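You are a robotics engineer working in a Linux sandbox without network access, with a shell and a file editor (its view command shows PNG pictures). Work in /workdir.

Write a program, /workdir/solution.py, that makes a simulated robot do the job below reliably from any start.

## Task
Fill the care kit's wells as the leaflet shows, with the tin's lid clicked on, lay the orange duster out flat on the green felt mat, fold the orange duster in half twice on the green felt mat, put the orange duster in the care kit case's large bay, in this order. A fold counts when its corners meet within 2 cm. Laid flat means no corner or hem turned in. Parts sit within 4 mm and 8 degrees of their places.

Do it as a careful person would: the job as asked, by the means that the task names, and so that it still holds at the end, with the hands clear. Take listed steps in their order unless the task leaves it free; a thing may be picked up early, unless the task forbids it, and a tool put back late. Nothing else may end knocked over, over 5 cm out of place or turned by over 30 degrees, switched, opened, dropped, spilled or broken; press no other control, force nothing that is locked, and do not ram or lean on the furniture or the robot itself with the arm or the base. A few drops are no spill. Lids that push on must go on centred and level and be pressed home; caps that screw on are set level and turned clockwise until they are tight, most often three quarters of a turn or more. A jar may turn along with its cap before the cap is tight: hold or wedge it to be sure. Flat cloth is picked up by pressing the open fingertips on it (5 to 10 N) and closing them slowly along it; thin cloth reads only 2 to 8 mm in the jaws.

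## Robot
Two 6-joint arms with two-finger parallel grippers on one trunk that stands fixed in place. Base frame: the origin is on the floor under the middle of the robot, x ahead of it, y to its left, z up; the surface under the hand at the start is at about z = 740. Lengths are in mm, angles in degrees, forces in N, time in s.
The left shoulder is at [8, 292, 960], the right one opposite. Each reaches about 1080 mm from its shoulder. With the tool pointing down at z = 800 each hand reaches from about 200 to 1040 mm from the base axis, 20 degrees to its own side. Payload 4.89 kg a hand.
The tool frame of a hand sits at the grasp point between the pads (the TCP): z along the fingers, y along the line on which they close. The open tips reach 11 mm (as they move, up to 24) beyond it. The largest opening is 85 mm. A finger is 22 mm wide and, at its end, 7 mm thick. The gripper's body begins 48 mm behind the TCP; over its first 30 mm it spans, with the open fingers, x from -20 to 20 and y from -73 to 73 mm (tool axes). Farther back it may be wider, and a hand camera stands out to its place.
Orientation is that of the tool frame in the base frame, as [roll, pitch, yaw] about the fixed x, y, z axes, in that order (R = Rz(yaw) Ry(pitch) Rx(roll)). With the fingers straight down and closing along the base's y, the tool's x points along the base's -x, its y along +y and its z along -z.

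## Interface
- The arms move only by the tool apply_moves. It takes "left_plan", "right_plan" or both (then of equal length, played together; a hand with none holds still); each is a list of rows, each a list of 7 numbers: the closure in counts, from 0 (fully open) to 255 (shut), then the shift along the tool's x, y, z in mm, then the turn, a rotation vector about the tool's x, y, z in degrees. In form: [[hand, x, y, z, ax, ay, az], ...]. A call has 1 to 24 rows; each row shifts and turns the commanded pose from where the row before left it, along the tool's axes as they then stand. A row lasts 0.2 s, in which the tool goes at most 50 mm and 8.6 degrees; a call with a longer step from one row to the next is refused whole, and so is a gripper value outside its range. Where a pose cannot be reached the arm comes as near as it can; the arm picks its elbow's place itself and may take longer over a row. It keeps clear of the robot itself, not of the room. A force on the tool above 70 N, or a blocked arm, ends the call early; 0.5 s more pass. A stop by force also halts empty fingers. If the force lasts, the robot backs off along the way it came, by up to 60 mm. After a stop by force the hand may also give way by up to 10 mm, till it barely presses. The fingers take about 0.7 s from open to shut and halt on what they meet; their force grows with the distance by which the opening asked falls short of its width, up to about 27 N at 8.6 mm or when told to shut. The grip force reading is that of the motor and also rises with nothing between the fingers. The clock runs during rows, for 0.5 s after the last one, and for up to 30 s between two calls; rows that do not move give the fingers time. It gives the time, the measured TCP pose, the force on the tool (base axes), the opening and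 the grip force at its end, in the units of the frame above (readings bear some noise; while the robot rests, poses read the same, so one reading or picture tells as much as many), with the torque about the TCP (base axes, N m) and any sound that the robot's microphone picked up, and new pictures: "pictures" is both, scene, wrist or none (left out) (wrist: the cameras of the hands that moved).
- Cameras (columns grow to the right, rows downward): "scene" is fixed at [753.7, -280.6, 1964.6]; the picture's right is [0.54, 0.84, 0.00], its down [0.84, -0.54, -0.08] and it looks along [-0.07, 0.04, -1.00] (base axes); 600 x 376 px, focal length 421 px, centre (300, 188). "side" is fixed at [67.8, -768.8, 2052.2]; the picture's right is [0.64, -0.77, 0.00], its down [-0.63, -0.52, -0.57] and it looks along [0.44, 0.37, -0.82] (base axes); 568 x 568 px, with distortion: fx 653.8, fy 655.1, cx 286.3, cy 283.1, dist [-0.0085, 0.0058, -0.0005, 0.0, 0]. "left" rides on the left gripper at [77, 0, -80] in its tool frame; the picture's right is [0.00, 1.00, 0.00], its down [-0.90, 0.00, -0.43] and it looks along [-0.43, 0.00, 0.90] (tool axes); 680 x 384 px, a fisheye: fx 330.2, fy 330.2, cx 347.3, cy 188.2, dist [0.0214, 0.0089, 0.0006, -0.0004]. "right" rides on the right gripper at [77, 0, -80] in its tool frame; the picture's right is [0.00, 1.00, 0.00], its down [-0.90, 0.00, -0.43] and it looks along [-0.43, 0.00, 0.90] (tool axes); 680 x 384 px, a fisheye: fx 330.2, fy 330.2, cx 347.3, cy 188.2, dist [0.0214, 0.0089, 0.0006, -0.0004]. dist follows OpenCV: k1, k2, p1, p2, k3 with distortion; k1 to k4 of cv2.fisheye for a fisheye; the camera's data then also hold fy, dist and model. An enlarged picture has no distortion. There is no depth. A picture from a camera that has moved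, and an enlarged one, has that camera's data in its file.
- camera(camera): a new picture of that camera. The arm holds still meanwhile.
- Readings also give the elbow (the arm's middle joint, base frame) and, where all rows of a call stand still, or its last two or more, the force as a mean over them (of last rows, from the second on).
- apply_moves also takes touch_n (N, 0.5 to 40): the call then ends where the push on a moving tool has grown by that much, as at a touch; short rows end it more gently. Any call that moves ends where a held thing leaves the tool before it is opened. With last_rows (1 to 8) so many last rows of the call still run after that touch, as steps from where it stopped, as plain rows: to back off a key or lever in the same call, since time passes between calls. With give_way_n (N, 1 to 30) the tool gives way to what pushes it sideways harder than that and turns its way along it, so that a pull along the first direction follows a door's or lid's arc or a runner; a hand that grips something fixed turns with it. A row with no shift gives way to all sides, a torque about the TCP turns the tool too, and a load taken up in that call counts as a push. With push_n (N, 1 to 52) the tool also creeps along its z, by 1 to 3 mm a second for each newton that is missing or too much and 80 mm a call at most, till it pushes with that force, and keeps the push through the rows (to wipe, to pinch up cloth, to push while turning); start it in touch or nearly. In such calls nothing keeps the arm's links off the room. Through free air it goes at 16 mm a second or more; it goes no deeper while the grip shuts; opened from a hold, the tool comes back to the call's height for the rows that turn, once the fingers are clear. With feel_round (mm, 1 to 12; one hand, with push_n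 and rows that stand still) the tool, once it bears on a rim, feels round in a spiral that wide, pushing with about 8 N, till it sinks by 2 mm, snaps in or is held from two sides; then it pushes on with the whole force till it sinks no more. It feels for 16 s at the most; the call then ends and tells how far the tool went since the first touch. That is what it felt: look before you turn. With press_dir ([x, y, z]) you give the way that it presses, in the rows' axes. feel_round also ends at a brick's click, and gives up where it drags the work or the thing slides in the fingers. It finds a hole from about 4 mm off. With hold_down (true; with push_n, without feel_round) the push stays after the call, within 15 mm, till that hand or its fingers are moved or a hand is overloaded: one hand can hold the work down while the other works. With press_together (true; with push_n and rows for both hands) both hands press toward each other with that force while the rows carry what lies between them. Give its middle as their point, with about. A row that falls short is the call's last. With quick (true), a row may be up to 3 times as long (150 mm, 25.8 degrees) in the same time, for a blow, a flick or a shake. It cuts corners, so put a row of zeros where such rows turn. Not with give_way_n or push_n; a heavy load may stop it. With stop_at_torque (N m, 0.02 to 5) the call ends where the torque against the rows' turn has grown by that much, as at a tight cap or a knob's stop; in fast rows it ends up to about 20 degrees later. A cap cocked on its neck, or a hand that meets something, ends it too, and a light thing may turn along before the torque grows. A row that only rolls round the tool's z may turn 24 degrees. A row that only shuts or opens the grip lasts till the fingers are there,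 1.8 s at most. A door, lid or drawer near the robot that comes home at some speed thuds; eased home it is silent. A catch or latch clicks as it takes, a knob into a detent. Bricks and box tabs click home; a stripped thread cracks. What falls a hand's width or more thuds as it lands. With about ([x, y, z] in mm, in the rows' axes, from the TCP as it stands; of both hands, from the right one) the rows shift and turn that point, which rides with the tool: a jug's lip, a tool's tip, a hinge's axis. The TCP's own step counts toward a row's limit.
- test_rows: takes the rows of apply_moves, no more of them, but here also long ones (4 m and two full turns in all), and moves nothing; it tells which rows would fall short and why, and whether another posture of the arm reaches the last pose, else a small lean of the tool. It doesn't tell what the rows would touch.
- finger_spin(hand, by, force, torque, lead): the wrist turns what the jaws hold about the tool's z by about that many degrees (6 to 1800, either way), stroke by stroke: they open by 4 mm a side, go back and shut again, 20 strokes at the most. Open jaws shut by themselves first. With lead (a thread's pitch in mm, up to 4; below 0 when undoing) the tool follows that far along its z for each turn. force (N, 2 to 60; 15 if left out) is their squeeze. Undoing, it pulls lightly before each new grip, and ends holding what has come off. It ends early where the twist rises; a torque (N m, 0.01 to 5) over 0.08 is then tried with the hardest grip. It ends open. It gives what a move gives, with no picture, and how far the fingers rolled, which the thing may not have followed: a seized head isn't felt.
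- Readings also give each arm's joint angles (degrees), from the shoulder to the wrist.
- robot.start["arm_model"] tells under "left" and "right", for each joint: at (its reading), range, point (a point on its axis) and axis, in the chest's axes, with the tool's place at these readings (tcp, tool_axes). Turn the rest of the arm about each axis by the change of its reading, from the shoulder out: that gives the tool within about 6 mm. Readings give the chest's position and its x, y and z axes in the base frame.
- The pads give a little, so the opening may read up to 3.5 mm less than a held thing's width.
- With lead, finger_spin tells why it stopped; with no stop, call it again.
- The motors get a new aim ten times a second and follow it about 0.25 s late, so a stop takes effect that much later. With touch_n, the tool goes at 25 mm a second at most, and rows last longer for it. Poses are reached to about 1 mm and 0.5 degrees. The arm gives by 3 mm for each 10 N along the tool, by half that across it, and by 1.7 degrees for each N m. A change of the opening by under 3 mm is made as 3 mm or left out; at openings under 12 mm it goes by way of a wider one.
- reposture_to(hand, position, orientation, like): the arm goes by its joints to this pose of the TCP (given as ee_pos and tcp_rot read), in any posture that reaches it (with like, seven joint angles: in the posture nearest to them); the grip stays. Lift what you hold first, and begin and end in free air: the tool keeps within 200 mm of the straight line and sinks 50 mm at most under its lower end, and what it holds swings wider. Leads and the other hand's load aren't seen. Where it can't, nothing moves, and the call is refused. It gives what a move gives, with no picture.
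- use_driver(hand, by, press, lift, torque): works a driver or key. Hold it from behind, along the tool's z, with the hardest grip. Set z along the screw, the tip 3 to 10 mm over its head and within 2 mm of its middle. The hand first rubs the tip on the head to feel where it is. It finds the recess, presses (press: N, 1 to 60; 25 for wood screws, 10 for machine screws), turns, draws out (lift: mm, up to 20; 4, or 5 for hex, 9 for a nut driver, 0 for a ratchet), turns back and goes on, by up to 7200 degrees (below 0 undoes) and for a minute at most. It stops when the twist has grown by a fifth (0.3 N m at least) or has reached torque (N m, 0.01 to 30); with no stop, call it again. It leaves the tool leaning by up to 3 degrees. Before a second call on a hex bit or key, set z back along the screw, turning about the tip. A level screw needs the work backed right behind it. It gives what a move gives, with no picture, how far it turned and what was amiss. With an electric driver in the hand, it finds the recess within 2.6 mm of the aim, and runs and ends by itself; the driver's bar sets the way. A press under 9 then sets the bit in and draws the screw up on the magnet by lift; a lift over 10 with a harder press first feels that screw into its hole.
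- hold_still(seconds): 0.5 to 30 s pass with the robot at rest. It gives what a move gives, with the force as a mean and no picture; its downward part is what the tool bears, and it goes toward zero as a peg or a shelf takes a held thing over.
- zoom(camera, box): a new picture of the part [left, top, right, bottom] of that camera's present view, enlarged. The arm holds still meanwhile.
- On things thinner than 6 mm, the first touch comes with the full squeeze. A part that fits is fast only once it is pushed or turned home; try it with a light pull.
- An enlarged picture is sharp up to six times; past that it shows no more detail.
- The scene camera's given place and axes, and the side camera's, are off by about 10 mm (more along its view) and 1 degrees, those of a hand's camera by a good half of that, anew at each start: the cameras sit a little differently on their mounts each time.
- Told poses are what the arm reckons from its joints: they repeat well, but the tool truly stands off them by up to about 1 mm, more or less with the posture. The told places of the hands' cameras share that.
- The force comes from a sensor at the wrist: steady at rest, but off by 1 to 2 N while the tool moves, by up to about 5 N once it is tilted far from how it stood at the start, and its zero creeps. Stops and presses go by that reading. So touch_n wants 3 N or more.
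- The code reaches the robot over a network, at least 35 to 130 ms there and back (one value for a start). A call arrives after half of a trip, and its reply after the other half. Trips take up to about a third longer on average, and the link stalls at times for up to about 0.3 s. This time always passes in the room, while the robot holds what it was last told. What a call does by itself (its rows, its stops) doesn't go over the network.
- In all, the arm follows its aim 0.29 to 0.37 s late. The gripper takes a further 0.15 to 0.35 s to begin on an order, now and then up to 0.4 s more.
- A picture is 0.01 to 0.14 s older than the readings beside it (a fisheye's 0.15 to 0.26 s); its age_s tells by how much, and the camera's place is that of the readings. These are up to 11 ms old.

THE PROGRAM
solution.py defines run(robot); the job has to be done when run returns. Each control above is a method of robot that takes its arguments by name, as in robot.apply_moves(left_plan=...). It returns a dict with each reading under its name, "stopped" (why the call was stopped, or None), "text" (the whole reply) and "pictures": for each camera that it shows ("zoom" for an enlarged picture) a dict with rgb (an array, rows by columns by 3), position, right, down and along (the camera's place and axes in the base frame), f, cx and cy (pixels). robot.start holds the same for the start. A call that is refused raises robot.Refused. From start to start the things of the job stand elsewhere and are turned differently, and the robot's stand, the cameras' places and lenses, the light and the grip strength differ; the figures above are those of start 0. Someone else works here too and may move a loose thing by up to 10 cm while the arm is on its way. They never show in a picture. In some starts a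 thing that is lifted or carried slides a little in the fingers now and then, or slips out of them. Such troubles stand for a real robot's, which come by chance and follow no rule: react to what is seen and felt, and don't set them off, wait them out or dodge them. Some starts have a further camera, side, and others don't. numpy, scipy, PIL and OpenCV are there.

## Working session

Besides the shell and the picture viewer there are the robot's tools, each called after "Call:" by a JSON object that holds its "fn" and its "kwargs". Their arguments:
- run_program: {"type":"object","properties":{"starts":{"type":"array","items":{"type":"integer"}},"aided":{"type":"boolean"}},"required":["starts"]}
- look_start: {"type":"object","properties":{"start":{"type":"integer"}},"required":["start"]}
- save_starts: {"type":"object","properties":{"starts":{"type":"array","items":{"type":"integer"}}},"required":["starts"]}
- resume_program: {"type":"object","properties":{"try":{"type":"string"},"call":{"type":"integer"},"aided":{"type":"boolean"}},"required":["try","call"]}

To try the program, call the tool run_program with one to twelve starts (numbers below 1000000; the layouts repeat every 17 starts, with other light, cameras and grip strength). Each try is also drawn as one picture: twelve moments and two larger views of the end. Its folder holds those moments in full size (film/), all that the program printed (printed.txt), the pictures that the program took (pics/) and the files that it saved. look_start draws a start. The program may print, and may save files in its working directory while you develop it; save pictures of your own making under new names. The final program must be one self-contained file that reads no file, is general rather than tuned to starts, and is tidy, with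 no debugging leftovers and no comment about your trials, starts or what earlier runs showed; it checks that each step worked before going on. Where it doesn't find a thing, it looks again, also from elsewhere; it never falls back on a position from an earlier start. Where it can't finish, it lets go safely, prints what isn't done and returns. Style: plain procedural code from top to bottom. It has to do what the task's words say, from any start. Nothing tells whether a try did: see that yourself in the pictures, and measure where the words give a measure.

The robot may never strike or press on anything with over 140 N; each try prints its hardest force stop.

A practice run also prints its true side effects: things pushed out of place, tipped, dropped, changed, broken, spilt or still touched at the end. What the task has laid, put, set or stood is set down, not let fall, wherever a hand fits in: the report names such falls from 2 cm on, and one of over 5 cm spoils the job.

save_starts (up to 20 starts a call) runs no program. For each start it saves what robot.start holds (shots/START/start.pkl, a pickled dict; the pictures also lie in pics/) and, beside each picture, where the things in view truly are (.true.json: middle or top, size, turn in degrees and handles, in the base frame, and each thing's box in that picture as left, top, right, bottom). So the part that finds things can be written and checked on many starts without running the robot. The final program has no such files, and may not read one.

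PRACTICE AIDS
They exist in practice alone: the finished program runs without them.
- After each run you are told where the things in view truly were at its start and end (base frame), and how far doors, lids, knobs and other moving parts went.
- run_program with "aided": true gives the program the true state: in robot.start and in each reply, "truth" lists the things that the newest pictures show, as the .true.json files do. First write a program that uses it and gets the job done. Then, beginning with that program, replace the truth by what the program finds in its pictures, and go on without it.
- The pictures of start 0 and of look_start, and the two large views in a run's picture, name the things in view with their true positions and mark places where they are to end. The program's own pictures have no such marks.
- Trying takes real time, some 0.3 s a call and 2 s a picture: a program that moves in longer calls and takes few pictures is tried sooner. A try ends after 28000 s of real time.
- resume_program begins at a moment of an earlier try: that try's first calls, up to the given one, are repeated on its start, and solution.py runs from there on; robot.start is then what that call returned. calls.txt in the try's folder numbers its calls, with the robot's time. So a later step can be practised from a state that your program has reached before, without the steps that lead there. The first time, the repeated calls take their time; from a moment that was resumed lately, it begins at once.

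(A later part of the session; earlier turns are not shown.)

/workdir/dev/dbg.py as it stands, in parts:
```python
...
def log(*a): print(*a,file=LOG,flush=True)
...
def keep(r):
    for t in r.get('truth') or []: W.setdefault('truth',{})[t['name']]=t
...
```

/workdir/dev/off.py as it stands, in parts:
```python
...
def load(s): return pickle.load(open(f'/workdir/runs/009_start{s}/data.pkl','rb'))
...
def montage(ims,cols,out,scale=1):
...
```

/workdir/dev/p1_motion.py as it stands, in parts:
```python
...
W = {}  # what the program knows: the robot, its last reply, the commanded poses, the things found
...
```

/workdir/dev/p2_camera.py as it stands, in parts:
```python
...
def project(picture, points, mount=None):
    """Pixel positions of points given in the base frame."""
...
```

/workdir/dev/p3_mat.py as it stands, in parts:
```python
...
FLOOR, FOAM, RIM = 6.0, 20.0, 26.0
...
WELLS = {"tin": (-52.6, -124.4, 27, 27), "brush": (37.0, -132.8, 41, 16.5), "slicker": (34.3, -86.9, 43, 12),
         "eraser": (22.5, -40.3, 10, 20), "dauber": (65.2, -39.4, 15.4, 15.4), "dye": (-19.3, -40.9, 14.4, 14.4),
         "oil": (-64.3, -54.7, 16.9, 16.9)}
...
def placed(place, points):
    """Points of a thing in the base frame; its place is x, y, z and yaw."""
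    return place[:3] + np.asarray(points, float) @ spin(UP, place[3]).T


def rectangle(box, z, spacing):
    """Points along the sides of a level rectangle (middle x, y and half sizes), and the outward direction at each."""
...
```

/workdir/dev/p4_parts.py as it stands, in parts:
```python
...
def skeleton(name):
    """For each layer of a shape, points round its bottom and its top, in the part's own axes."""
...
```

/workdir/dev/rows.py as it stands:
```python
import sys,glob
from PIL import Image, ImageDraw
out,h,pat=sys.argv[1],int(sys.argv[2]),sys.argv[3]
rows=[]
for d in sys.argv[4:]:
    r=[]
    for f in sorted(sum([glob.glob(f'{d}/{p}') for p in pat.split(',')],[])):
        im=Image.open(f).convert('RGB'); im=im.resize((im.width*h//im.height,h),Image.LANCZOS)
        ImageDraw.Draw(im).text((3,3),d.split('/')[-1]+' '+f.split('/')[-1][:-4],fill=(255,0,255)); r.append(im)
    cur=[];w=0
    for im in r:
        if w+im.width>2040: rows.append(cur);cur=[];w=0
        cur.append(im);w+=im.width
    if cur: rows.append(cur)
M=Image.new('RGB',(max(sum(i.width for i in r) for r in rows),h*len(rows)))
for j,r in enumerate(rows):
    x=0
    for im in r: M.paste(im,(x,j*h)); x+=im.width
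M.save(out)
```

Call:
{"fn": "run_program", "kwargs": {"starts": [4,9,14,8,3,12,22,19], "aided": true}}

```text
start 4: the program ran to its end; ended at 544 s after 308 calls; force stops 0; side effects: none; picture: runs/014_start4/film.png
truly, at the start (base frame, mm): care kit case middle [861.0, -544.0, 754.0], turned -34.0 degrees; beeswax tin middle [845.0, 374.0, 755.0], turned 59.0 degrees; buffing brush middle [828.0, 99.0, 755.0], turned 3.0 degrees; leather oil bottle middle [765.0, 154.0, 778.0], turned 20.0 degrees; leather dye bottle middle [876.0, 154.0, 774.0], turned 122.0 degrees; wool dauber middle [672.0, 220.0, 766.0], turned 26.0 degrees; edge slicker middle [881.0, 244.0, 754.0], turned 7.0 degrees; suede eraser middle [745.0, 81.0, 757.0], turned -107.0 degrees; beeswax tin lid middle [759.0, 12.0, 746.0], turned -176.0 degrees; orange duster middle [750.0, -48.0, 762.0], its own corners [[671.0, -22.0, 752.0], [739.0, -65.0, 743.0], [728.0, -96.0, 743.0], [782.0, 31.0, 749.0]], 21% lying open; green felt mat top [870.0, -180.0, 742.0], turned -90.0 degrees; care kit case's large bay top [905.0, -479.0, 748.0], turned -34.0 degrees
truly, at the end (base frame, mm): care kit case middle [861.0, -543.0, 754.0], turned -36.0 degrees; beeswax tin middle [748.0, -614.0, 761.0], turned 10.0 degrees; buffing brush middle [814.0, -672.0, 762.0], turned -36.0 degrees; leather oil bottle middle [777.0, -549.0, 785.0], turned -25.0 degrees; leather dye bottle middle [822.0, -564.0, 781.0], turned 76.0 degrees; wool dauber middle [892.0, -612.0, 773.0], turned -47.0 degrees; edge slicker middle [838.0, -633.0, 761.0], turned -36.0 degrees; suede eraser middle [857.0, -588.0, 764.0], turned -35.0 degrees; beeswax tin lid middle [748.0, -614.0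, 774.0], turned 98.0 degrees; orange duster middle [974.0, -215.0, 759.0], its own corners [[889.0, -166.0, 769.0], [912.0, -252.0, 747.0], [954.0, -252.0, 743.0], [931.0, -179.0, 748.0]], 22% lying open; green felt mat top [870.0, -180.0, 742.0], turned -90.0 degrees; care kit case's large bay top [907.0, -480.0, 748.0], turned -36.0 degrees; kit leaflet middle [1052.0, 235.0, 873.0], turned -94.0 degrees

start 9: the program ran to its end; ended at 442 s after 261 calls; force stops 0; side effects: none; picture: runs/014_start9/film.png
truly, at the start (base frame, mm): care kit case middle [757.0, -596.0, 753.0], turned -136.0 degrees; beeswax tin middle [572.0, -174.0, 756.0], turned -82.0 degrees; buffing brush middle [662.0, 173.0, 755.0], turned 81.0 degrees; leather oil bottle middle [737.0, 93.0, 778.0], turned -51.0 degrees; leather dye bottle middle [824.0, 54.0, 774.0], turned -14.0 degrees; wool dauber middle [607.0, 263.0, 766.0], turned 44.0 degrees; edge slicker middle [765.0, 205.0, 754.0], turned 86.0 degrees; suede eraser middle [658.0, 50.0, 757.0], turned 78.0 degrees; beeswax tin lid middle [558.0, -42.0, 744.0], turned 123.0 degrees; orange duster middle [641.0, -1.0, 763.0], its own corners [[570.0, 26.0, 756.0], [635.0, -31.0, 745.0], [628.0, -104.0, 744.0], [667.0, 73.0, 741.0]], 21% lying open; green felt mat top [770.0, -180.0, 742.0], turned -90.0 degrees; care kit case's large bay top [811.0, -652.0, 746.0], turned -136.0 degrees
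truly, at the end (base frame, mm): care kit case middle [755.0, -596.0, 753.0], turned -136.0 degrees; beeswax tin middle [706.0, -470.0, 761.0], turned -56.0 degrees; buffing brush middle [634.0, -528.0, 761.0], turned 45.0 degrees; leather oil bottle middle [762.0, -512.0, 784.0], turned -35.0 degrees; leather dye bottle middle [739.0, -552.0, 780.0], turned 7.0 degrees; wool dauber middle [680.0, -613.0, 772.0], turned 46.0 degrees; edge slicker middle [668.0, -558.0, 760.0], turned -136.0 degrees; suede eraser middle [710.0, -582.0, 763.0], turned 45.0 degrees; beeswax tin lid middle [706.0, -470.0, 774.0], turned 120.0 degrees; orange duster middle [883.0, -205.0, 759.0], its own corners [[801.0, -169.0, 744.0], [803.0, -212.0, 743.0], [866.0, -285.0, 747.0], [846.0, -148.0, 743.0]], 23% lying open; green felt mat top [770.0, -180.0, 742.0], turned -90.0 degrees; care kit case's large bay top [809.0, -652.0, 746.0], turned -136.0 degrees; kit leaflet middle [959.0, 240.0, 873.0], turned -90.0 degrees

start 14: the program ran to its end; ended at 474 s after 274 calls; force stops 0; side effects: none; picture: runs/014_start14/film.png
truly, at the start (base frame, mm): care kit case middle [753.0, -529.0, 753.0], turned -105.0 degrees; beeswax tin middle [521.0, -75.0, 756.0], turned -156.0 degrees; buffing brush middle [669.0, 131.0, 755.0], turned 103.0 degrees; leather oil bottle middle [758.0, 89.0, 778.0], turned 114.0 degrees; leather dye bottle middle [766.0, 233.0, 774.0], turned 23.0 degrees; wool dauber middle [618.0, 42.0, 766.0], turned 1.0 degrees; edge slicker middle [671.0, 274.0, 754.0], turned 157.0 degrees; suede eraser middle [592.0, 106.0, 757.0], turned -129.0 degrees; beeswax tin lid middle [562.0, 184.0, 744.0], turned 96.0 degrees; orange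 duster middle [599.0, -16.0, 765.0], its own corners [[529.0, 42.0, 759.0], [589.0, -19.0, 743.0], [569.0, -66.0, 743.0], [618.0, 65.0, 756.0]], 24% lying open; green felt mat top [720.0, -180.0, 742.0], turned -90.0 degrees; care kit case's large bay top [828.0, -549.0, 746.0], turned -105.0 degrees
truly, at the end (base frame, mm): care kit case middle [753.0, -526.0, 753.0], turned -106.0 degrees; beeswax tin middle [648.0, -442.0, 761.0], turned 81.0 degrees; buffing brush middle [615.0, -527.0, 761.0], turned -105.0 degrees; leather oil bottle middle [758.0, 89.0, 778.0], turned 114.0 degrees; leather dye bottle middle [766.0, 233.0, 774.0], turned 23.0 degrees; wool dauber middle [618.0, 42.0, 766.0], turned 1.0 degrees; edge slicker middle [661.0, -531.0, 767.0], turned 75.0 degrees; suede eraser middle [707.0, -536.0, 763.0], turned -106.0 degrees; beeswax tin lid middle [648.0, -442.0, 775.0], turned -50.0 degrees; orange duster middle [599.0, -16.0, 765.0], its own corners [[529.0, 42.0, 759.0], [589.0, -19.0, 743.0], [569.0, -66.0, 743.0], [618.0, 65.0, 756.0]], 24% lying open; green felt mat top [720.0, -180.0, 742.0], turned -90.0 degrees; care kit case's large bay top [828.0, -547.0, 746.0], turned -106.0 degrees; kit leaflet middle [909.0, 240.0, 873.0], turned -90.0 degrees

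start 8: the program ran to its end; ended at 536 s after 295 calls; force stops 0; side effects: none; picture: runs/014_start8/film.png
truly, at the start (base frame, mm): care kit case middle [728.0, -357.0, 754.0], turned -17.0 degrees; beeswax tin middle [785.0, 203.0, 755.0], turned 88.0 degrees; buffing brush middle [728.0, 379.0, 755.0], turned 113.0 degrees; leather oil bottle middle [776.0, 292.0, 778.0], turned -177.0 degrees; leather dye bottle middle [577.0, 213.0, 774.0], turned 108.0 degrees; wool dauber middle [576.0, 67.0, 767.0], turned 29.0 degrees; edge slicker middle [793.0, 446.0, 754.0], turned -98.0 degrees; suede eraser middle [645.0, 209.0, 757.0], turned 97.0 degrees; beeswax tin lid middle [647.0, 281.0, 744.0], turned 161.0 degrees; orange duster middle [645.0, 103.0, 759.0], its own corners [[546.0, 132.0, 745.0], [624.0, 95.0, 742.0], [653.0, 38.0, 753.0], [689.0, 216.0, 741.0]], 33% lying open; green felt mat top [770.0, -30.0, 742.0], turned -90.0 degrees; care kit case's large bay top [751.0, -282.0, 748.0], turned -17.0 degrees
truly, at the end (base frame, mm): care kit case middle [728.0, -357.0, 754.0], turned -18.0 degrees; beeswax tin middle [641.0, -460.0, 761.0], turned 97.0 degrees; buffing brush middle [724.0, -496.0, 762.0], turned 163.0 degrees; leather oil bottle middle [649.0, -389.0, 785.0], turned 132.0 degrees; leather dye bottle middle [696.0, -389.0, 781.0], turned 50.0 degrees; wool dauber middle [779.0, -415.0, 773.0], turned -53.0 degrees; edge slicker middle [735.0, -451.0, 761.0], turned 163.0 degrees; suede eraser middle [737.0, -401.0, 764.0], turned 162.0 degrees; beeswax tin lid middle [641.0, -461.0, 775.0], turned 156.0 degrees; orange duster middle [859.0, -69.0, 759.0], its own corners [[780.0, 5.0, 745.0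], [784.0, -120.0, 746.0], [837.0, -133.0, 758.0], [843.0, -14.0, 745.0]], 29% lying open; green felt mat top [770.0, -30.0, 742.0], turned -90.0 degrees; care kit case's large bay top [752.0, -283.0, 748.0], turned -18.0 degrees; kit leaflet middle [959.0, 390.0, 873.0], turned -90.0 degrees

start 3: the program ran to its end; ended at 406 s after 219 calls; force stops 0; side effects: none; picture: runs/014_start3/film.png
truly, at the start (base frame, mm): care kit case middle [646.0, -544.0, 754.0], turned 16.0 degrees; beeswax tin middle [658.0, 13.0, 755.0], turned -8.0 degrees; buffing brush middle [577.0, 24.0, 755.0], turned 91.0 degrees; leather oil bottle middle [771.0, -34.0, 779.0], turned -157.0 degrees; leather dye bottle middle [634.0, 81.0, 774.0], turned -137.0 degrees; wool dauber middle [722.0, 191.0, 766.0], turned -114.0 degrees; edge slicker middle [613.0, 166.0, 754.0], turned -76.0 degrees; suede eraser middle [765.0, 95.0, 757.0], turned 144.0 degrees; beeswax tin lid middle [546.0, 164.0, 744.0], turned 87.0 degrees; orange duster middle [558.0, -110.0, 758.0], its own corners [[488.0, -125.0, 733.0], [541.0, -124.0, 745.0], [661.0, -198.0, 743.0], [548.0, -18.0, 741.0]], 33% lying open; green felt mat top [720.0, -230.0, 742.0], turned -90.0 degrees; care kit case's large bay top [625.0, -469.0, 748.0], turned 16.0 degrees; kit leaflet middle [909.0, 190.0, 873.0], turned -90.0 degrees
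truly, at the end (base frame, mm): care kit case middle [643.0, -543.0, 754.0], turned 15.0 degrees; beeswax tin middle [626.0, -678.0, 761.0], turned -46.0 degrees; buffing brush middle [715.0, -662.0, 762.0], turned 15.0 degrees; leather oil bottle middle [594.0, -613.0, 785.0], turned -161.0 degrees; leather dye bottle middle [636.0, -587.0, 781.0], turned -154.0 degrees; wool dauber middle [718.0, -564.0, 773.0], turned -90.0 degrees; edge slicker middle [701.0, -619.0, 761.0], turned -165.0 degrees; suede eraser middle [677.0, -576.0, 764.0], turned 15.0 degrees; beeswax tin lid middle [627.0, -678.0, 775.0], turned 60.0 degrees; orange duster middle [558.0, -110.0, 758.0], its own corners [[488.0, -125.0, 733.0], [541.0, -124.0, 745.0], [661.0, -198.0, 743.0], [548.0, -18.0, 741.0]], 33% lying open; green felt mat top [720.0, -230.0, 742.0], turned -90.0 degrees; care kit case's large bay top [623.0, -467.0, 748.0], turned 15.0 degrees; kit leaflet middle [909.0, 190.0, 873.0], turned -90.0 degrees

start 12: the program ran to its end; ended at 479 s after 275 calls; force stops 0; side effects: none; picture: runs/014_start12/film.png
truly, at the start (base frame, mm): care kit case middle [838.0, -380.0, 753.0], turned -68.0 degrees; beeswax tin middle [577.0, 9.0, 757.0], turned -11.0 degrees; buffing brush middle [699.0, 390.0, 755.0], turned 135.0 degrees; leather oil bottle middle [755.0, 291.0, 778.0], turned 46.0 degrees; leather dye bottle middle [809.0, 371.0, 774.0], turned -128.0 degrees; wool dauber middle [671.0, 213.0, 766.0], turned 160.0 degrees; edge slicker middle [816.0, 461.0, 754.0], turned -84.0 degrees; suede eraser middle [620.0, 377.0, 757.0], turned -41.0 degrees; beeswax tin lid middle [596.0, 251.0, 744.0], turned -47.0 degrees; orange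 duster middle [604.0, 105.0, 751.0], its own corners [[500.0, 136.0, 709.0], [602.0, 100.0, 744.0], [687.0, -30.0, 743.0], [643.0, 208.0, 741.0]], 37% lying open; green felt mat top [770.0, -30.0, 742.0], turned -90.0 degrees; care kit case's large bay top [911.0, -351.0, 746.0], turned -68.0 degrees; kit leaflet middle [959.0, 390.0, 873.0], turned -90.0 degrees
truly, at the end (base frame, mm): care kit case middle [836.0, -377.0, 753.0], turned -69.0 degrees; beeswax tin middle [702.0, -375.0, 761.0], turned -111.0 degrees; buffing brush middle [728.0, -462.0, 761.0], turned 111.0 degrees; leather oil bottle middle [761.0, -337.0, 784.0], turned -40.0 degrees; leather dye bottle middle [792.0, -374.0, 780.0], turned 139.0 degrees; wool dauber middle [825.0, -454.0, 772.0], turned 51.0 degrees; edge slicker middle [769.0, -442.0, 760.0], turned 112.0 degrees; suede eraser middle [808.0, -413.0, 763.0], turned -69.0 degrees; beeswax tin lid middle [703.0, -375.0, 775.0], turned -141.0 degrees; orange duster middle [604.0, 105.0, 751.0], its own corners [[500.0, 136.0, 709.0], [602.0, 100.0, 744.0], [687.0, -30.0, 743.0], [643.0, 208.0, 741.0]], 37% lying open; green felt mat top [770.0, -30.0, 742.0], turned -90.0 degrees; care kit case's large bay top [909.0, -349.0, 746.0], turned -69.0 degrees; kit leaflet middle [959.0, 390.0, 873.0], turned -90.0 degrees

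start 22: the program ran to its end; ended at 513 s after 256 calls; force stops 0; side effects: none; picture: runs/014_start22/film.png
truly, at the start (base frame, mm): care kit case middle [744.0, -432.0, 754.0], turned 19.0 degrees; beeswax tin middle [772.0, 137.0, 755.0], turned 94.0 degrees; buffing brush middle [687.0, 210.0, 755.0], turned 113.0 degrees; leather oil bottle middle [591.0, 199.0, 778.0], turned -74.0 degrees; leather dye bottle middle [591.0, 264.0, 774.0], turned 108.0 degrees; wool dauber middle [571.0, 109.0, 766.0], turned -55.0 degrees; edge slicker middle [732.0, 395.0, 754.0], turned -39.0 degrees; suede eraser middle [651.0, 390.0, 757.0], turned -154.0 degrees; beeswax tin lid middle [675.0, 305.0, 744.0], turned 31.0 degrees; orange duster middle [658.0, 90.0, 761.0], its own corners [[591.0, 152.0, 751.0], [649.0, 93.0, 743.0], [612.0, 53.0, 764.0], [707.0, 175.0, 741.0]], 25% lying open; green felt mat top [770.0, -80.0, 742.0], turned -90.0 degrees; care kit case's large bay top [718.0, -359.0, 748.0], turned 19.0 degrees; kit leaflet middle [949.0, 342.0, 873.0], turned -89.0 degrees
truly, at the end (base frame, mm): care kit case middle [746.0, -439.0, 754.0], turned 20.0 degrees; beeswax tin middle [742.0, -583.0, 769.0], turned 101.0 degrees; buffing brush middle [687.0, 210.0, 755.0], turned 113.0 degrees; leather oil bottle middle [591.0, 199.0, 778.0], turned -74.0 degrees; leather dye bottle middle [591.0, 264.0, 774.0], turned 108.0 degrees; wool dauber middle [571.0, 109.0, 766.0], turned -55.0 degrees; edge slicker middle [732.0, 395.0, 754.0], turned -39.0 degrees; suede eraser middle [651.0, 390.0, 757.0], turned -154.0 degrees; beeswax tin lid middle [675.0, 305.0, 744.0], turned 31.0 degrees; orange duster middle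 [888.0, -124.0, 761.0], its own corners [[850.0, -182.0, 749.0], [950.0, -145.0, 749.0], [799.0, -139.0, 744.0], [880.0, -113.0, 774.0]], 18% lying open; green felt mat top [770.0, -80.0, 742.0], turned -90.0 degrees; care kit case's large bay top [719.0, -365.0, 748.0], turned 20.0 degrees; kit leaflet middle [949.0, 342.0, 873.0], turned -89.0 degrees

start 19: the program ran to its end; ended at 407 s after 233 calls; force stops 0; side effects: none; picture: runs/014_start19/film.png
truly, at the start (base frame, mm): care kit case middle [733.0, -458.0, 753.0], turned 100.0 degrees; beeswax tin middle [724.0, 96.0, 755.0], turned -99.0 degrees; buffing brush middle [666.0, 419.0, 755.0], turned -101.0 degrees; leather oil bottle middle [575.0, 79.0, 778.0], turned 21.0 degrees; leather dye bottle middle [731.0, 216.0, 774.0], turned 112.0 degrees; wool dauber middle [668.0, 167.0, 766.0], turned -107.0 degrees; edge slicker middle [546.0, 371.0, 754.0], turned 119.0 degrees; suede eraser middle [636.0, 263.0, 757.0], turned 163.0 degrees; beeswax tin lid middle [580.0, 184.0, 744.0], turned -143.0 degrees; orange duster middle [633.0, 24.0, 759.0], its own corners [[569.0, 42.0, 743.0], [619.0, 11.0, 744.0], [628.0, -45.0, 748.0], [617.0, 138.0, 741.0]], 27% lying open; green felt mat top [720.0, -130.0, 742.0], turned -90.0 degrees; care kit case's large bay top [656.0, -471.0, 746.0], turned 100.0 degrees; kit leaflet middle [907.0, 290.0, 873.0], turned -92.0 degrees
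truly, at the end (base frame, mm): care kit case middle [735.0, -455.0, 753.0], turned 100.0 degrees; beeswax tin middle [868.0, -486.0, 761.0], turned 175.0 degrees; buffing brush middle [860.0, -395.0, 761.0], turned 100.0 degrees; leather oil bottle middle [801.0, -508.0, 784.0], turned -93.0 degrees; leather dye bottle middle [778.0, -466.0, 780.0], turned 21.0 degrees; wool dauber middle [763.0, -384.0, 772.0], turned 146.0 degrees; edge slicker middle [816.0, -406.0, 760.0], turned 100.0 degrees; suede eraser middle [771.0, -425.0, 763.0], turned 100.0 degrees; beeswax tin lid middle [868.0, -486.0, 775.0], turned 97.0 degrees; orange duster middle [743.0, -357.0, 771.0], its own corners [[791.0, -496.0, 785.0], [720.0, -427.0, 776.0], [706.0, -305.0, 743.0], [671.0, -335.0, 741.0]], 29% lying open; green felt mat top [720.0, -130.0, 742.0], turned -90.0 degrees; care kit case's large bay top [658.0, -469.0, 746.0], turned 100.0 degrees; kit leaflet middle [907.0, 290.0, 873.0], turned -92.0 degrees
```

```bash
cd /workdir; for s in 4 9 14 8 3 12 22 19; do echo == $s; grep -E "LOST|missed|UNFIN|heap" runs/014_start$s/log.txt | cut -c1-200 | head -8; done; echo; sed -E 's/\| gap.*\| true/| true/; s/\| gap.*//' runs/014_start22/log.txt | grep -v survey | cut -c1-250 | head -40
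```

```text
== 4
[326/167 #88] heap pinch [-112.  112.    8.] [-136.8  165.     8. ] 8.0 |  | gap 66.4 8.0
== 9
[490/281 #171] heap pinch [-136.  152.    8.] [-124.7  203.1    8. ] 6.4 |  | gap 40.0 6.4
== 14
UNFINISHED the dauber can't be picked up
== 8
[629/358 #195] heap pinch [-108.  108.    8.] [-129.   174.7    8. ] 10.8 |  | gap 40.0 10.8
== 3
== 12
== 22
[332/170 #84] heap pinch [-96. 152.   8.] [-72.9 209.7   8. ] 8.4 |  | gap 66.4 8.4
[483/235 #113] heap pinch [-36. -80.   8.] [-23.2 -84.4   8. ] 2.4 |  | gap 66.4 2.4
[789/385 #192] heap pinch [108. -60.   8.] [ 99.8 -42.    8. ] 2.0 |  | gap 66.4 2.0
[982/488 #241] heap pinch [  8. -24.   8.] [  9.2 -23.2   8. ] 6.0 |  | gap 85.3 6.0
UNFINISHED the tin can't be picked up
== 19

[49/33 #20] case 0.85 [-0.9  1.3  0.  -0.7] |  
[53/35 #22] case 0.78 [-0.7  0.8  0.   0.2] |  
[71/46 #28] case 0.8 [ 744.4 -432.7  740.1   19.6] [744.0, -432.0, 754.0] 19.0 |  
[144/74 #42] inspect tin 0.25 [772.7 137.9 740. ] |  | true [772.0, 137.0, 755.0] 94.0 0
[148/77 #44] close tin 0.23 [ 0.2 -0.1  0. ] [772.9 137.7 740. ] |  | true [772.0, 137.0, 755.0] 94.0 0
[156/83 #47] picked tin left 53.15 [ 0.5  0.1 44.5] |  
[165/86 #49] hold tin 0.18 0.25 [-1.5  0.   2.6] 0.0 [636.8 -50.3 832.5] |  | true [634.0, -51.0, 850.0] 103.0 0
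[172/91 #51] set down tin [-0.2  0.3  0. ] | stopped in row 10 (left hand): the force on the to 
[184/99 #56] inspect tin 0.38 [635.6 -50.6 742. ] |  | true [635.0, -50.0, 757.0] 103.0 0
[189/102 #58] close tin 0.23 [-0.2  0.2  0. ] [635.4 -50.3 742. ] |  | true [635.0, -50.0, 757.0] 103.0 0
[197/108 #61] picked tin right 99.0 [-0.4  0.4 43.5] |  
[210/114 #64] hold tin 0.17 0.19 [-0.4 -0.   0.7] 0.75 [ 737.9 -567.3  785.1] |  | true [737.0, -567.0, 801.0] 101.0 0
[210/114 #64] case 0.69 [-0.1  0.2  0.  -0.2] |  
[214/117 #66] above tin [-0.3 -0.1 18.8] |  
[216/119 #67] lowered tin [-0.2  0.1 17.4] | stopped in row 4 (right hand): the force on the to 
[244/136 #68] pressed 9  |  
[244/136 #68] ended tin [-3.2 -3.9 14.9] |  
[332/170 #84] heap pinch [-96. 152.   8.] [-72.9 209.7   8. ] 8.4 |  
[483/235 #113] heap pinch [-36. -80.   8.] [-23.2 -84.4   8. ] 2.4 |  
[601/272 #131] inspect tin -1.0 [ 883.8 -199.5  742. ] |  | true [742.0, -583.0, 769.0] 101.0 20
[642/298 #146] inspect tin -0.93 [ 871.2 -127.1  742. ] |  | true [742.0, -583.0, 769.0] 101.0 20
[682/324 #161] inspect tin -0.95 [ 868.6 -128.6  742. ] |  | true [742.0, -583.0, 769.0] 101.0 20
[727/353 #176] inspect tin -0.94 [ 868.3 -129.   742. ] |  | true [742.0, -583.0, 769.0] 101.0 20
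[789/385 #192] heap pinch [108. -60.   8.] [ 99.8 -42.    8. ] 2.0 |  
[874/426 #210] inspect tin -0.53 [1028.8 -217.5  740. ] |  | true [742.0, -583.0, 769.0] 101.0 20
[914/454 #225] inspect tin -0.55 [1038.3 -270.5  742. ] |  | true [742.0, -583.0, 769.0] 101.0 20
[982/488 #241] heap pinch [  8. -24.   8.] [  9.2 -23.2   8. ] 6.0 |  
UNFINISHED the tin can't be picked up
```

```bash
cd /workdir; f() { sed -E 's/\| gap ([0-9.]+ [0-9.]+) \| true/|g \1 true/; s/stopped in row//; s/\(.* hand\): the force on the[ a-z]*//' runs/014_start$1/log.txt | grep -v survey | cut -c1-150; }; f 14 | tail -32;  grep "survey dauber" runs/014_start14/log.txt | head -2; echo; f 19 | tail -12; sed -n 64,69p runs/014_start22/calls.txt | cut -c1-300; python3 dev/rows.py pics/a.png 300 'd*hold_tin.png' runs/014_start22; cp runs/014_start22/film.png pics/b.png
```

```text
[387/224 #126] set down slicker [-1.5  1.1  0. ] |  10 | gap 22.0 85.3
[397/232 #131] inspect slicker 0.58 [ 585.1 -177.   742. ] |  |g 40.0 85.3 true [584.0, -177.0, 756.0] 180.0 0
[401/235 #133] close slicker 0.33 [0.6 0.  0. ] [ 585.7 -177.   742. ] |  |g 40.0 44.4 true [584.0, -177.0, 756.0] 180.0 0
[406/240 #136] picked slicker right 99.0 [-0.2  0.1 40.9] |  | gap 40.0 22.0
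[415/245 #139] hold slicker -0.25 -0.22 [ 0.8  0.  -0. ] 0.0 [ 661.2 -534.3  787. ] |  |g 40.0 22.0 true [662.0, -533.0, 801.0] 75.0 1
[415/245 #139] case 0.86 [ 0.3 -1.1  0.   0.2] |  | gap 40.0 22.0
[418/247 #141] above slicker [-0.3  0.1 17.9] |  | gap 40.0 22.0
[421/249 #142] lowered slicker [ 0.4  0.6 11.2] |  7 | gap 40.0 22.0
[435/258 #143] pressed 9  |  8 (right hand): it sank and bears a | gap 40.0 22.0
[435/258 #143] ended slicker [1.1 4.  5.3] |  8 (right hand): it sank and bears a | gap 40.0 22.0
[441/262 #147] case 0.99 [ 0.2  0.5  0.  -0.2] |  | gap 40.0 85.3
[442/262 #147] filled slicker False -0.27 [ 2.5 -1.2  0. ] |  |g 40.0 85.3 true [662.0, -532.0, 767.0] 75.0 10
[450/268 #150] inspect eraser 0.89 [594. 105. 740.] |  |g 40.0 84.8 true [592.0, 106.0, 757.0] -129.0 0
[454/270 #152] close eraser 0.87 [0.2 0.  0. ] [594.3 105.  740. ] |  |g 40.0 40.0 true [592.0, 106.0, 757.0] -129.0 0
[461/275 #155] picked eraser right 68.44 [ 0.4  0.1 41.1] |  | gap 40.0 17.2
[475/282 #158] hold eraser -1.0 -1.0 [0. 0. 0.] 0.0 [ 708.3 -536.7  786.2] |  |g 40.0 17.2 true [707.0, -536.0, 803.0] -105.0 1
[475/282 #158] case 0.82 [ 0.4 -0.7  0.  -0.2] |  | gap 40.0 17.2
[479/284 #160] above eraser [-0.2 -0.3 17.8] |  | gap 40.0 17.2
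[482/286 #161] lowered eraser [-0.4 -0.1 12.5] |  5 | gap 40.0 17.2
[495/291 #162] pressed 9  |  8 (right hand): it sank and bears a | gap 40.0 17.2
[495/291 #162] ended eraser [-1.7 -1.  -1.4] |  8 (right hand): it sank and bears a | gap 40.0 17.2
[504/295 #166] case 0.94 [-0.9  0.2  0.   0.1] |  | gap 40.0 85.3
[504/295 #166] filled eraser True 0.64 [1.8 0.  0. ] |  |g 40.0 85.3 true [707.0, -536.0, 763.0] -106.0 0
[512/300 #169] inspect dauber -0.58 [564.7 -24.1 742. ] |  |g 40.0 85.3 true [618.0, 42.0, 766.0] 1.0 0
[555/324 #184] inspect dauber -0.2 [462.   76.9 740. ] |  |g 40.0 85.3 true [618.0, 42.0, 766.0] 1.0 0
[594/348 #199] inspect dauber -0.59 [565.2 -23.7 742. ] |  |g 40.0 85.3 true [618.0, 42.0, 766.0] 1.0 0
[631/373 #214] inspect dauber -0.14 [462.5 290.2 740. ] |  |g 40.0 85.3 true [618.0, 42.0, 766.0] 1.0 0
[663/399 #229] inspect dauber -0.13 [470.9 297.8 740. ] |  |g 40.0 85.3 true [618.0, 42.0, 766.0] 1.0 0
[697/424 #244] inspect dauber -0.68 [617.9  -8.8 742. ] |  |g 40.0 85.3 true [618.0, 42.0, 766.0] 1.0 0
[734/448 #259] inspect dauber -0.13 [467.4 188.3 740. ] |  |g 40.0 85.3 true [618.0, 42.0, 766.0] 1.0 0
[771/474 #274] inspect dauber -0.63 [565.2 -23.7 742. ] |  |g 40.0 85.3 true [618.0, 42.0, 766.0] 1.0 0
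UNFINISHED the dauber can't be picked up
[108/56 #40] survey dauber -0.08 [487.3  77.9 740. ] |  | gap 85.3 85.3 | true [618.0, 42.0, 766.0] 1.0 0
[541/315 #181] survey dauber 0.02 [482.  150.3 740. ] |  | gap 40.0 85.3 | true [618.0, 42.0, 766.0] 1.0 0

[590/378 #215] case 0.95 [-0.5  0.   0.  -0.2] |  | gap 45.2 85.1
[590/378 #215] filled dye True 0.25 [-0.5  1.2  0. ] |  |g 45.2 85.1 true [778.0, -466.0, 780.0] 21.0 0
[596/384 #218] inspect oil 0.45 [577.3  80.1 740. ] |  |g 45.2 85.1 true [575.0, 79.0, 778.0] 21.0 0
[599/385 #220] close oil 0.43 [-0.8  0.5  0. ] [576.5  80.6 740. ] |  |g 45.2 54.4 true [575.0, 79.0, 778.0] 21.0 0
[609/391 #223] picked oil right 99.0 [-0.2  0.2 55.8] |  | gap 45.2 31.7
[640/398 #226] hold oil -0.05 -0.05 [ 0. -0.  0.] 0.0 [ 801.5 -508.7  786.8] |  |g 45.2 31.7 true [801.0, -507.0, 825.0] -93.0 0
[640/398 #226] case 0.93 [-0.2 -0.3  0.   0. ] |  | gap 45.2 31.7
[649/400 #228] above oil [-0.1 -0.4 18.4] |  | gap 45.2 31.7
[662/403 #229] lowered oil [ 0.6 -0.3 -0.4] |  12 | gap 45.2 31.7
[662/403 #229] ended oil [ 0.6 -0.3 -0.4] |  12 | gap 45.2 31.7
[676/407 #233] case 1.0 [ 0.2  0.   0.  -0. ] |  | gap 45.2 85.1
[676/407 #233] filled oil True 0.12 [1.2 1.  0. ] |  |g 45.2 85.1 true [801.0, -508.0, 784.0] -93.0 0
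64 114.0 s camera
65 115.9 s apply_moves
66 117.1 s apply_moves
67 118.6 s apply_moves
68 136.0 s apply_moves
69 137.3 s apply_moves
```

View /workdir/pics/a.png

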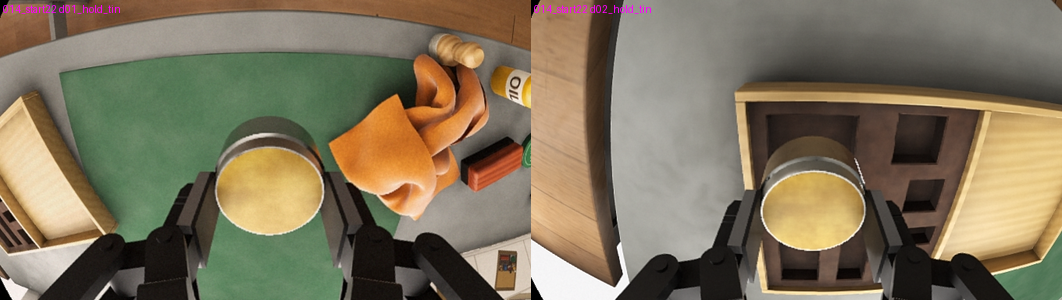

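```bash
cd /workdir; cat > /tmp/t3.py <<'E'
import re,sys,glob
import numpy as np
for d in sorted(glob.glob(sys.argv[1])):
    L=open(d+'/log.txt').read().split('\n'); out=[]
    for i,l in enumerate(L):
        m=re.search(r'\] lowered (\w+) \[(.*?)\]',l)
        if m:
            v=np.array(m.group(2).split(),float)
            e=[re.search(r'ended \w+ \[(.*?)\]',x) for x in L[i:i+4]]; e=[np.array(x.group(1).split(),float) for x in e if x]
            h=[re.search(r'hold \w+ (\S+) (\S+) \[(.*?)\] (\S+)',x) for x in L[i-4:i]]; h=[x for x in h if x]
            hv=np.array(h[-1].group(3).split(),float) if h else 0
            out.append(f"{m.group(1)[:3]} z{v[2]:.0f} h{h[-1].group(2)}/{hv[0]:.1f},{hv[2]:.1f}"+(f" ->{e[0].tolist()}" if e and (v[2]>3) else ''))
    print(d[-7:],' | '.join(out))
E
python3 /tmp/t3.py 'runs/014_start*'; grep -h "pressed 25" runs/014_start*/log.txt | cut -c1-220
```

```text
start12 tin z0 h0.2/-0.4,0.7 | lid z1 h0.19/0.7,-1.5 | bru z0 h0.58/-0.7,2.2 | sli z-0 h-0.1/-0.0,-0.4 | era z-0 h0.74/-0.8,3.4 | dau z13 h0.13/0.0,-1.5 ->[-1.1, -2.8, -3.4] | dye z14 h0.37/-0.4,2.6 ->[0.5, -0.7, 1.9] | oil z-0 h0.18/-0.4,0.4
start14 tin z12 h0.04/0.4,-0.0 ->[-0.9, -0.6, -1.4] | lid z1 h0.02/2.2,-1.5 | bru z12 h0.66/0.7,1.9 ->[-0.6, -4.0, -1.8] | sli z11 h-0.22/0.8,-0.0 ->[1.1, 4.0, 5.3] | era z12 h-1.0/0.0,0.0 ->[-1.7, -1.0, -1.4]
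start19 tin z-1 h0.1/-0.4,1.1 | lid z0 h0.06/-0.0,-0.0 | bru z-1 h0.68/-1.1,4.1 | sli z-0 h-0.1/-0.7,0.4 | era z14 h0.75/-0.7,2.2 ->[-2.4, 0.5, -0.6] | dau z12 h0.29/-0.7,3.0 ->[1.4, -3.5, -5.0] | dye z14 h0.25/-1.5,3.8 ->[-0.3, -2.3, -0.6] | oil z-0 h-0.05/0.0,0.0
start22 tin z17 h0.19/-0.4,0.7 ->[-3.2, -3.9, 14.9]
_start3 tin z-0 h0.27/-0.7,2.2 | lid z1 h0.09/-0.0,0.0 | bru z-0 h0.47/-0.4,3.0 | sli z3 h-0.25/-0.8,3.0 | era z19 h-1.0/-0.0,-0.0 ->[-0.9, -2.1, 4.2] | dau z13 h0.11/-0.0,0.8 ->[0.3, -0.6, -0.3] | dye z16 h0.19/2.3,0.8 ->[1.3, -0.7, 3.1] | oil z0 h0.18/-1.1,1.9
_start4 tin z12 h0.15/-1.5,3.8 ->[0.4, -0.5, -0.5] | lid z0 h0.05/-0.0,-0.0 | bru z0 h0.39/-1.5,4.5 | sli z-0 h-0.22/0.4,0.0 | era z13 h-1.0/0.0,0.0 ->[-0.1, -0.4, -0.1] | dau z11 h-0.12/-1.9,1.9 ->[0.2, -2.7, -1.6] | dye z14 h0.13/-0.0,-0.0 ->[1.9, -1.9, 0.1] | oil z0 h0.01/-0.4,1.1
_start8 tin z11 h0.2/-1.5,3.0 ->[0.2, -0.4, -1.0] | lid z-0 h0.11/0.4,-1.9 | bru z-1 h0.36/7.1,12.0 | sli z-0 h-0.38/-0.0,-1.1 | era z13 h0.75/0.0,1.9 ->[-0.6, -0.2, -0.0] | dau z13 h0.02/-0.0,-1.5 ->[1.4, 4.3, -0.8] | dye z14 h0.28/0.0,0.0 ->[3.0, -1.4, -0.1] | oil z-0 h0.24/0.0,-2.6
_start9 tin z0 h0.23/-3.0,4.1 | lid z1 h0.08/0.4,0.0 | bru z0 h0.42/-0.4,6.0 | sli z-0 h-0.26/-0.8,0.4 | era z14 h0.68/-1.1,3.4 ->[-2.3, -1.2, 0.1] | dau z-0 h0.29/-0.8,2.3 | dye z14 h0.34/-0.4,1.1 ->[1.3, -1.7, -0.1] | oil z0 h0.25/-3.0,3.0
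[289/153 #86] pressed 25  |  | gap 85.3 50.8
[285/157 #88] pressed 25  |  | gap 85.3 51.9
[230/136 #73] pressed 25  |  | gap 85.1 52.4
[278/144 #74] pressed 25  |  | gap 85.3 50.8
[507/251 #132] pressed 25  | stopped in row 8 (right hand): it sank and bears a | gap 66.4 50.8
[331/185 #102] pressed 25  |  | gap 69.2 52.0
[268/161 #100] pressed 25  | stopped in row 8 (right hand): it sank and bears a | gap 85.2 50.8
```

```bash
cd /workdir; python3 dev/rows.py pics/a.png 280 'd*hold_eraser.png,d*hold_slicker.png,d*hold_lid.png,d*hold_oil.png' runs/014_start19 runs/014_start12
```

```text
(no output)
```

View /workdir/pics/a.png

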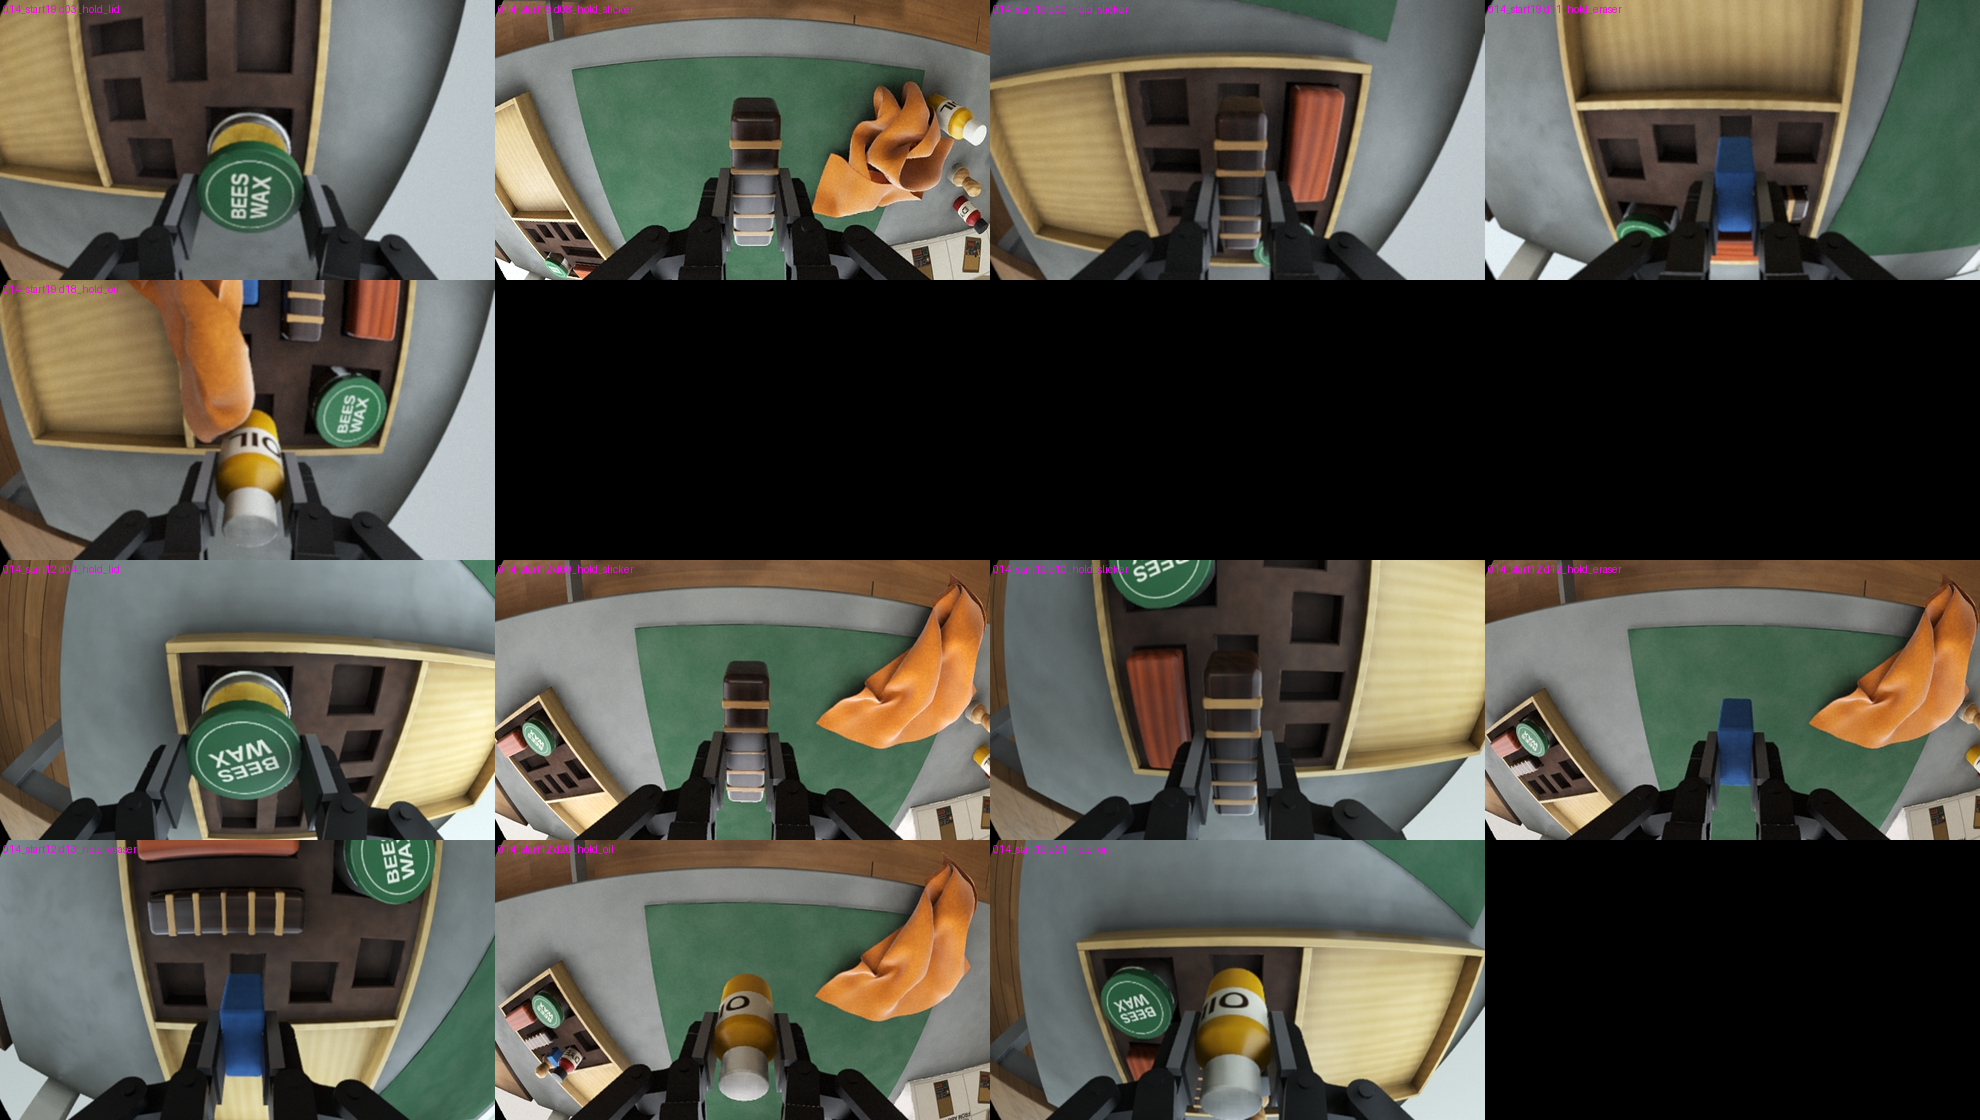

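```bash
cd /workdir; for s in 12 19 3 4 8 9; do grep -E "(hold|filled) (dauber)" runs/014_start$s/log.txt | tail -2 | sed -E 's/\| gap//' | cut -c1-170; done; grep -E "(hold|set down|picked|lowered) " runs/014_start3/log.txt | sed -E 's/\| gap//; s/stopped in row//; s/\(.* hand\): the force on the[ a-z]*//' | cut -c1-150; cat > /tmp/t4.py <<'E'
exec(open('/workdir/dev/off.py').read())
ims=[]
for s in (12,19,3,4,8,9):
  K=pickle.load(open(f'/workdir/runs/014_start{s}/keep.pkl','rb'))
  for tag,name,pic,w,filled,ps in K:
    if tag=='hold' and name=='dauber' and pic['camera']=='right':
        W.update(w); im=cv2.resize(pic['rgb'],None,fx=3,fy=3,interpolation=cv2.INTER_CUBIC)
        foot,ax=ps[0]+ps[1]@w['hold'][0],ps[1]@w['hold'][1]
        for u,v in project(pic,foot+skeleton(name).reshape(-1,3)@ax.T): cv2.circle(im,(int(u*3+1),int(v*3+1)),1,(0,255,255),-1)
        for u,v in project(pic,placed(W['case'],rectangle(WELLS[name],FOAM,2)[0])): cv2.circle(im,(int(u*3+1),int(v*3+1)),1,(255,0,255),-1)
        ims.append(im[400:1050,860:1200])
montage(ims,6,'a.png')
E
python3 /tmp/t4.py
```

```text
[569/334 #200] hold dauber 0.12 0.13 [ 0.   0.  -1.5] 0.0 [ 826.  -455.2  786.8] |   36.0 20.0 | true [826.0, -456.0, 811.0] 54.0 1
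[612/360 #208] filled dauber True 0.22 [-0.5 -1.   0. ] |   36.0 85.3 | true [826.0, -456.0, 772.0] 51.0 0
[467/297 #173] hold dauber 0.28 0.29 [-0.7  0.   3. ] 2.25 [ 763.2 -383.8  782.7] |   39.6 20.0 | true [763.0, -383.0, 812.0] 138.0 0
[519/324 #181] filled dauber True 0.3 [ 0.2 -0.8  0. ] |   39.6 85.1 | true [763.0, -385.0, 772.0] 146.0 0
[505/294 #160] hold dauber 0.1 0.11 [-0.   0.   0.8] 0.0 [ 720.7 -565.4  785.9] |   36.4 20.2 | true [720.0, -565.0, 813.0] -91.0 0
[526/306 #168] filled dauber True 0.06 [1.  0.2 0. ] |   36.4 85.3 | true [720.0, -565.0, 773.0] -91.0 0
[744/415 #233] hold dauber -0.13 -0.12 [-1.9 -0.   1.9] 1.5 [ 894.2 -615.5  784.5] |   39.6 20.0 | true [893.0, -612.0, 815.0] -47.0 5
[769/431 #241] filled dauber True 0.13 [1.  1.5 0. ] |   39.6 85.3 | true [892.0, -612.0, 773.0] -47.0 0
[759/425 #235] hold dauber 0.02 0.02 [-0.  -0.  -1.5] 0.0 [ 778.  -415.6  787.3] |   40.0 20.0 | true [777.0, -416.0, 812.0] -54.0 2
[790/445 #243] filled dauber True 0.12 [2.2 0.2 0. ] |   40.0 85.2 | true [779.0, -415.0, 773.0] -53.0 0
[644/366 #217] hold dauber 0.28 0.29 [-0.8  0.   2.3] 0.0 [ 682.5 -612.1  783.5] |   40.0 20.0 | true [681.0, -613.0, 812.0] 46.0 1
[658/376 #224] filled dauber True 0.33 [-0.2  0.   0. ] |   40.0 84.8 | true [680.0, -613.0, 772.0] 46.0 0
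[149/81 #48] picked tin right 20.19 [-0.2 -0.1 44.3] |   85.3 49.0
[162/87 #51] hold tin 0.25 0.27 [-0.7  0.   2.2] 1.5 [ 630.3 -679.5  784.1] |   85.3 49.0 | true [629.0, -679.0, 801.0] -62.0 0
[171/93 #54] lowered tin [-0.3 -0.  -0. ] |  12 85.3 49.0
[200/113 #66] picked lid right 20.8 [ 0.2  0.2 20.9] |   85.3 50.8
[220/121 #70] hold lid 0.09 0.09 [-0. -0.  0.] 0.75 [ 629.9 -678.7  803.3] |   85.3 50.8 | true [629.0, -678.0, 808.0] 62.0 0
[230/126 #73] lowered lid [-0.1 -0.2  0.8] |  9 85.3 50.8
[302/162 #86] picked brush right 24.68 [-0.5  0.2 40. ] |   85.3 31.0
[315/169 #89] hold brush 0.42 0.47 [-0.4 -0.   3. ] 0.75 [ 716.4 -663.5  782.5] |   85.3 31.0 | true [715.0, -664.0, 801.0] 15.0 1
[323/175 #92] lowered brush [ 0.3 -0.1 -0.5] |  12 85.3 31.0
[347/194 #104] picked slicker right 58.42 [ 0.7  0.3 39.8] |   85.3 22.0
[360/202 #108] hold slicker -0.4 -0.25 [-0.8  0.   3. ] 0.0 [ 703.8 -619.7  783.7] |   85.3 22.0 | true [703.0, -619.0, 798.0] -165.0 1
[368/208 #111] lowered slicker [ 0.2 -0.4  2.7] |  12 85.3 22.0
[391/226 #123] picked eraser right 28.48 [-0.3  0.8 41.1] |   85.3 17.3
[403/232 #126] hold eraser -1.0 -1.0 [-0. -0. -0.] 0.0 [ 679.9 -578.   786.4] |   85.3 17.3 | true [680.0, -576.0, 799.0] 15.0 2
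[410/236 #129] lowered eraser [ 0.4  0.6 18.8] |  3 85.3 17.3
[454/265 #143] picked dauber left 77.78 [-0.2 -0.4 53.4] |   20.2 85.3
[463/269 #145] hold dauber 0.15 0.18 [-1.1 -0.   0.8] 3.0 [ 585.7 -275.4  833.2] |   20.2 85.3 | true [585.0, -276.0, 860.0] -105.0 0
[469/273 #147] set down dauber [-0.4  0.1  0.1] |  10 20.2 85.3
[494/289 #157] picked dauber right 99.0 [-0.3 -0.1 52.6] |   36.4 20.2
[505/294 #160] hold dauber 0.1 0.11 [-0.   0.   0.8] 0.0 [ 720.7 -565.4  785.9] |   36.4 20.2 | true [720.0, -565.0, 813.0] -91.0 0
[512/299 #163] lowered dauber [ 0.7 -0.2 13.4] |  6 36.4 20.2
[550/320 #176] picked dye right 99.0 [ 0.3  0.9 51.8] |   36.4 26.3
[563/327 #179] hold dye 0.01 0.19 [ 2.3 -0.   0.8] 0.0 [ 637.1 -589.8  784.9] |   36.4 26.3 | true [639.0, -589.0, 816.0] -155.0 0
[570/331 #182] lowered dye [ 1.2 -0.9 15.9] |  5 36.4 26.3
[642/368 #195] picked oil right 41.36 [ 0.4 -0.5 55.4] |   36.4 31.7
[649/372 #197] hold oil -0.04 0.03 [-1.9 -0.  -0. ] 0.0 [ 589.1 -276.7  835. ] |   36.4 31.7 | true [585.0, -276.0, 875.0] -174.0 1
[654/376 #199] set down oil [ 2.3 -1.2 -2. ] |  11 36.4 31.7
[670/390 #209] picked oil right 99.0 [-0.   0.1 55.1] |   36.4 31.7
[679/395 #212] hold oil 0.16 0.18 [-1.1  0.   1.9] 0.75 [ 596.5 -612.9  784.9] |   36.4 31.7 | true [594.0, -613.0, 825.0] -161.0 0
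[688/401 #215] lowered oil [ 1.3 -0.2  0.1] |  12 36.4 31.7
```

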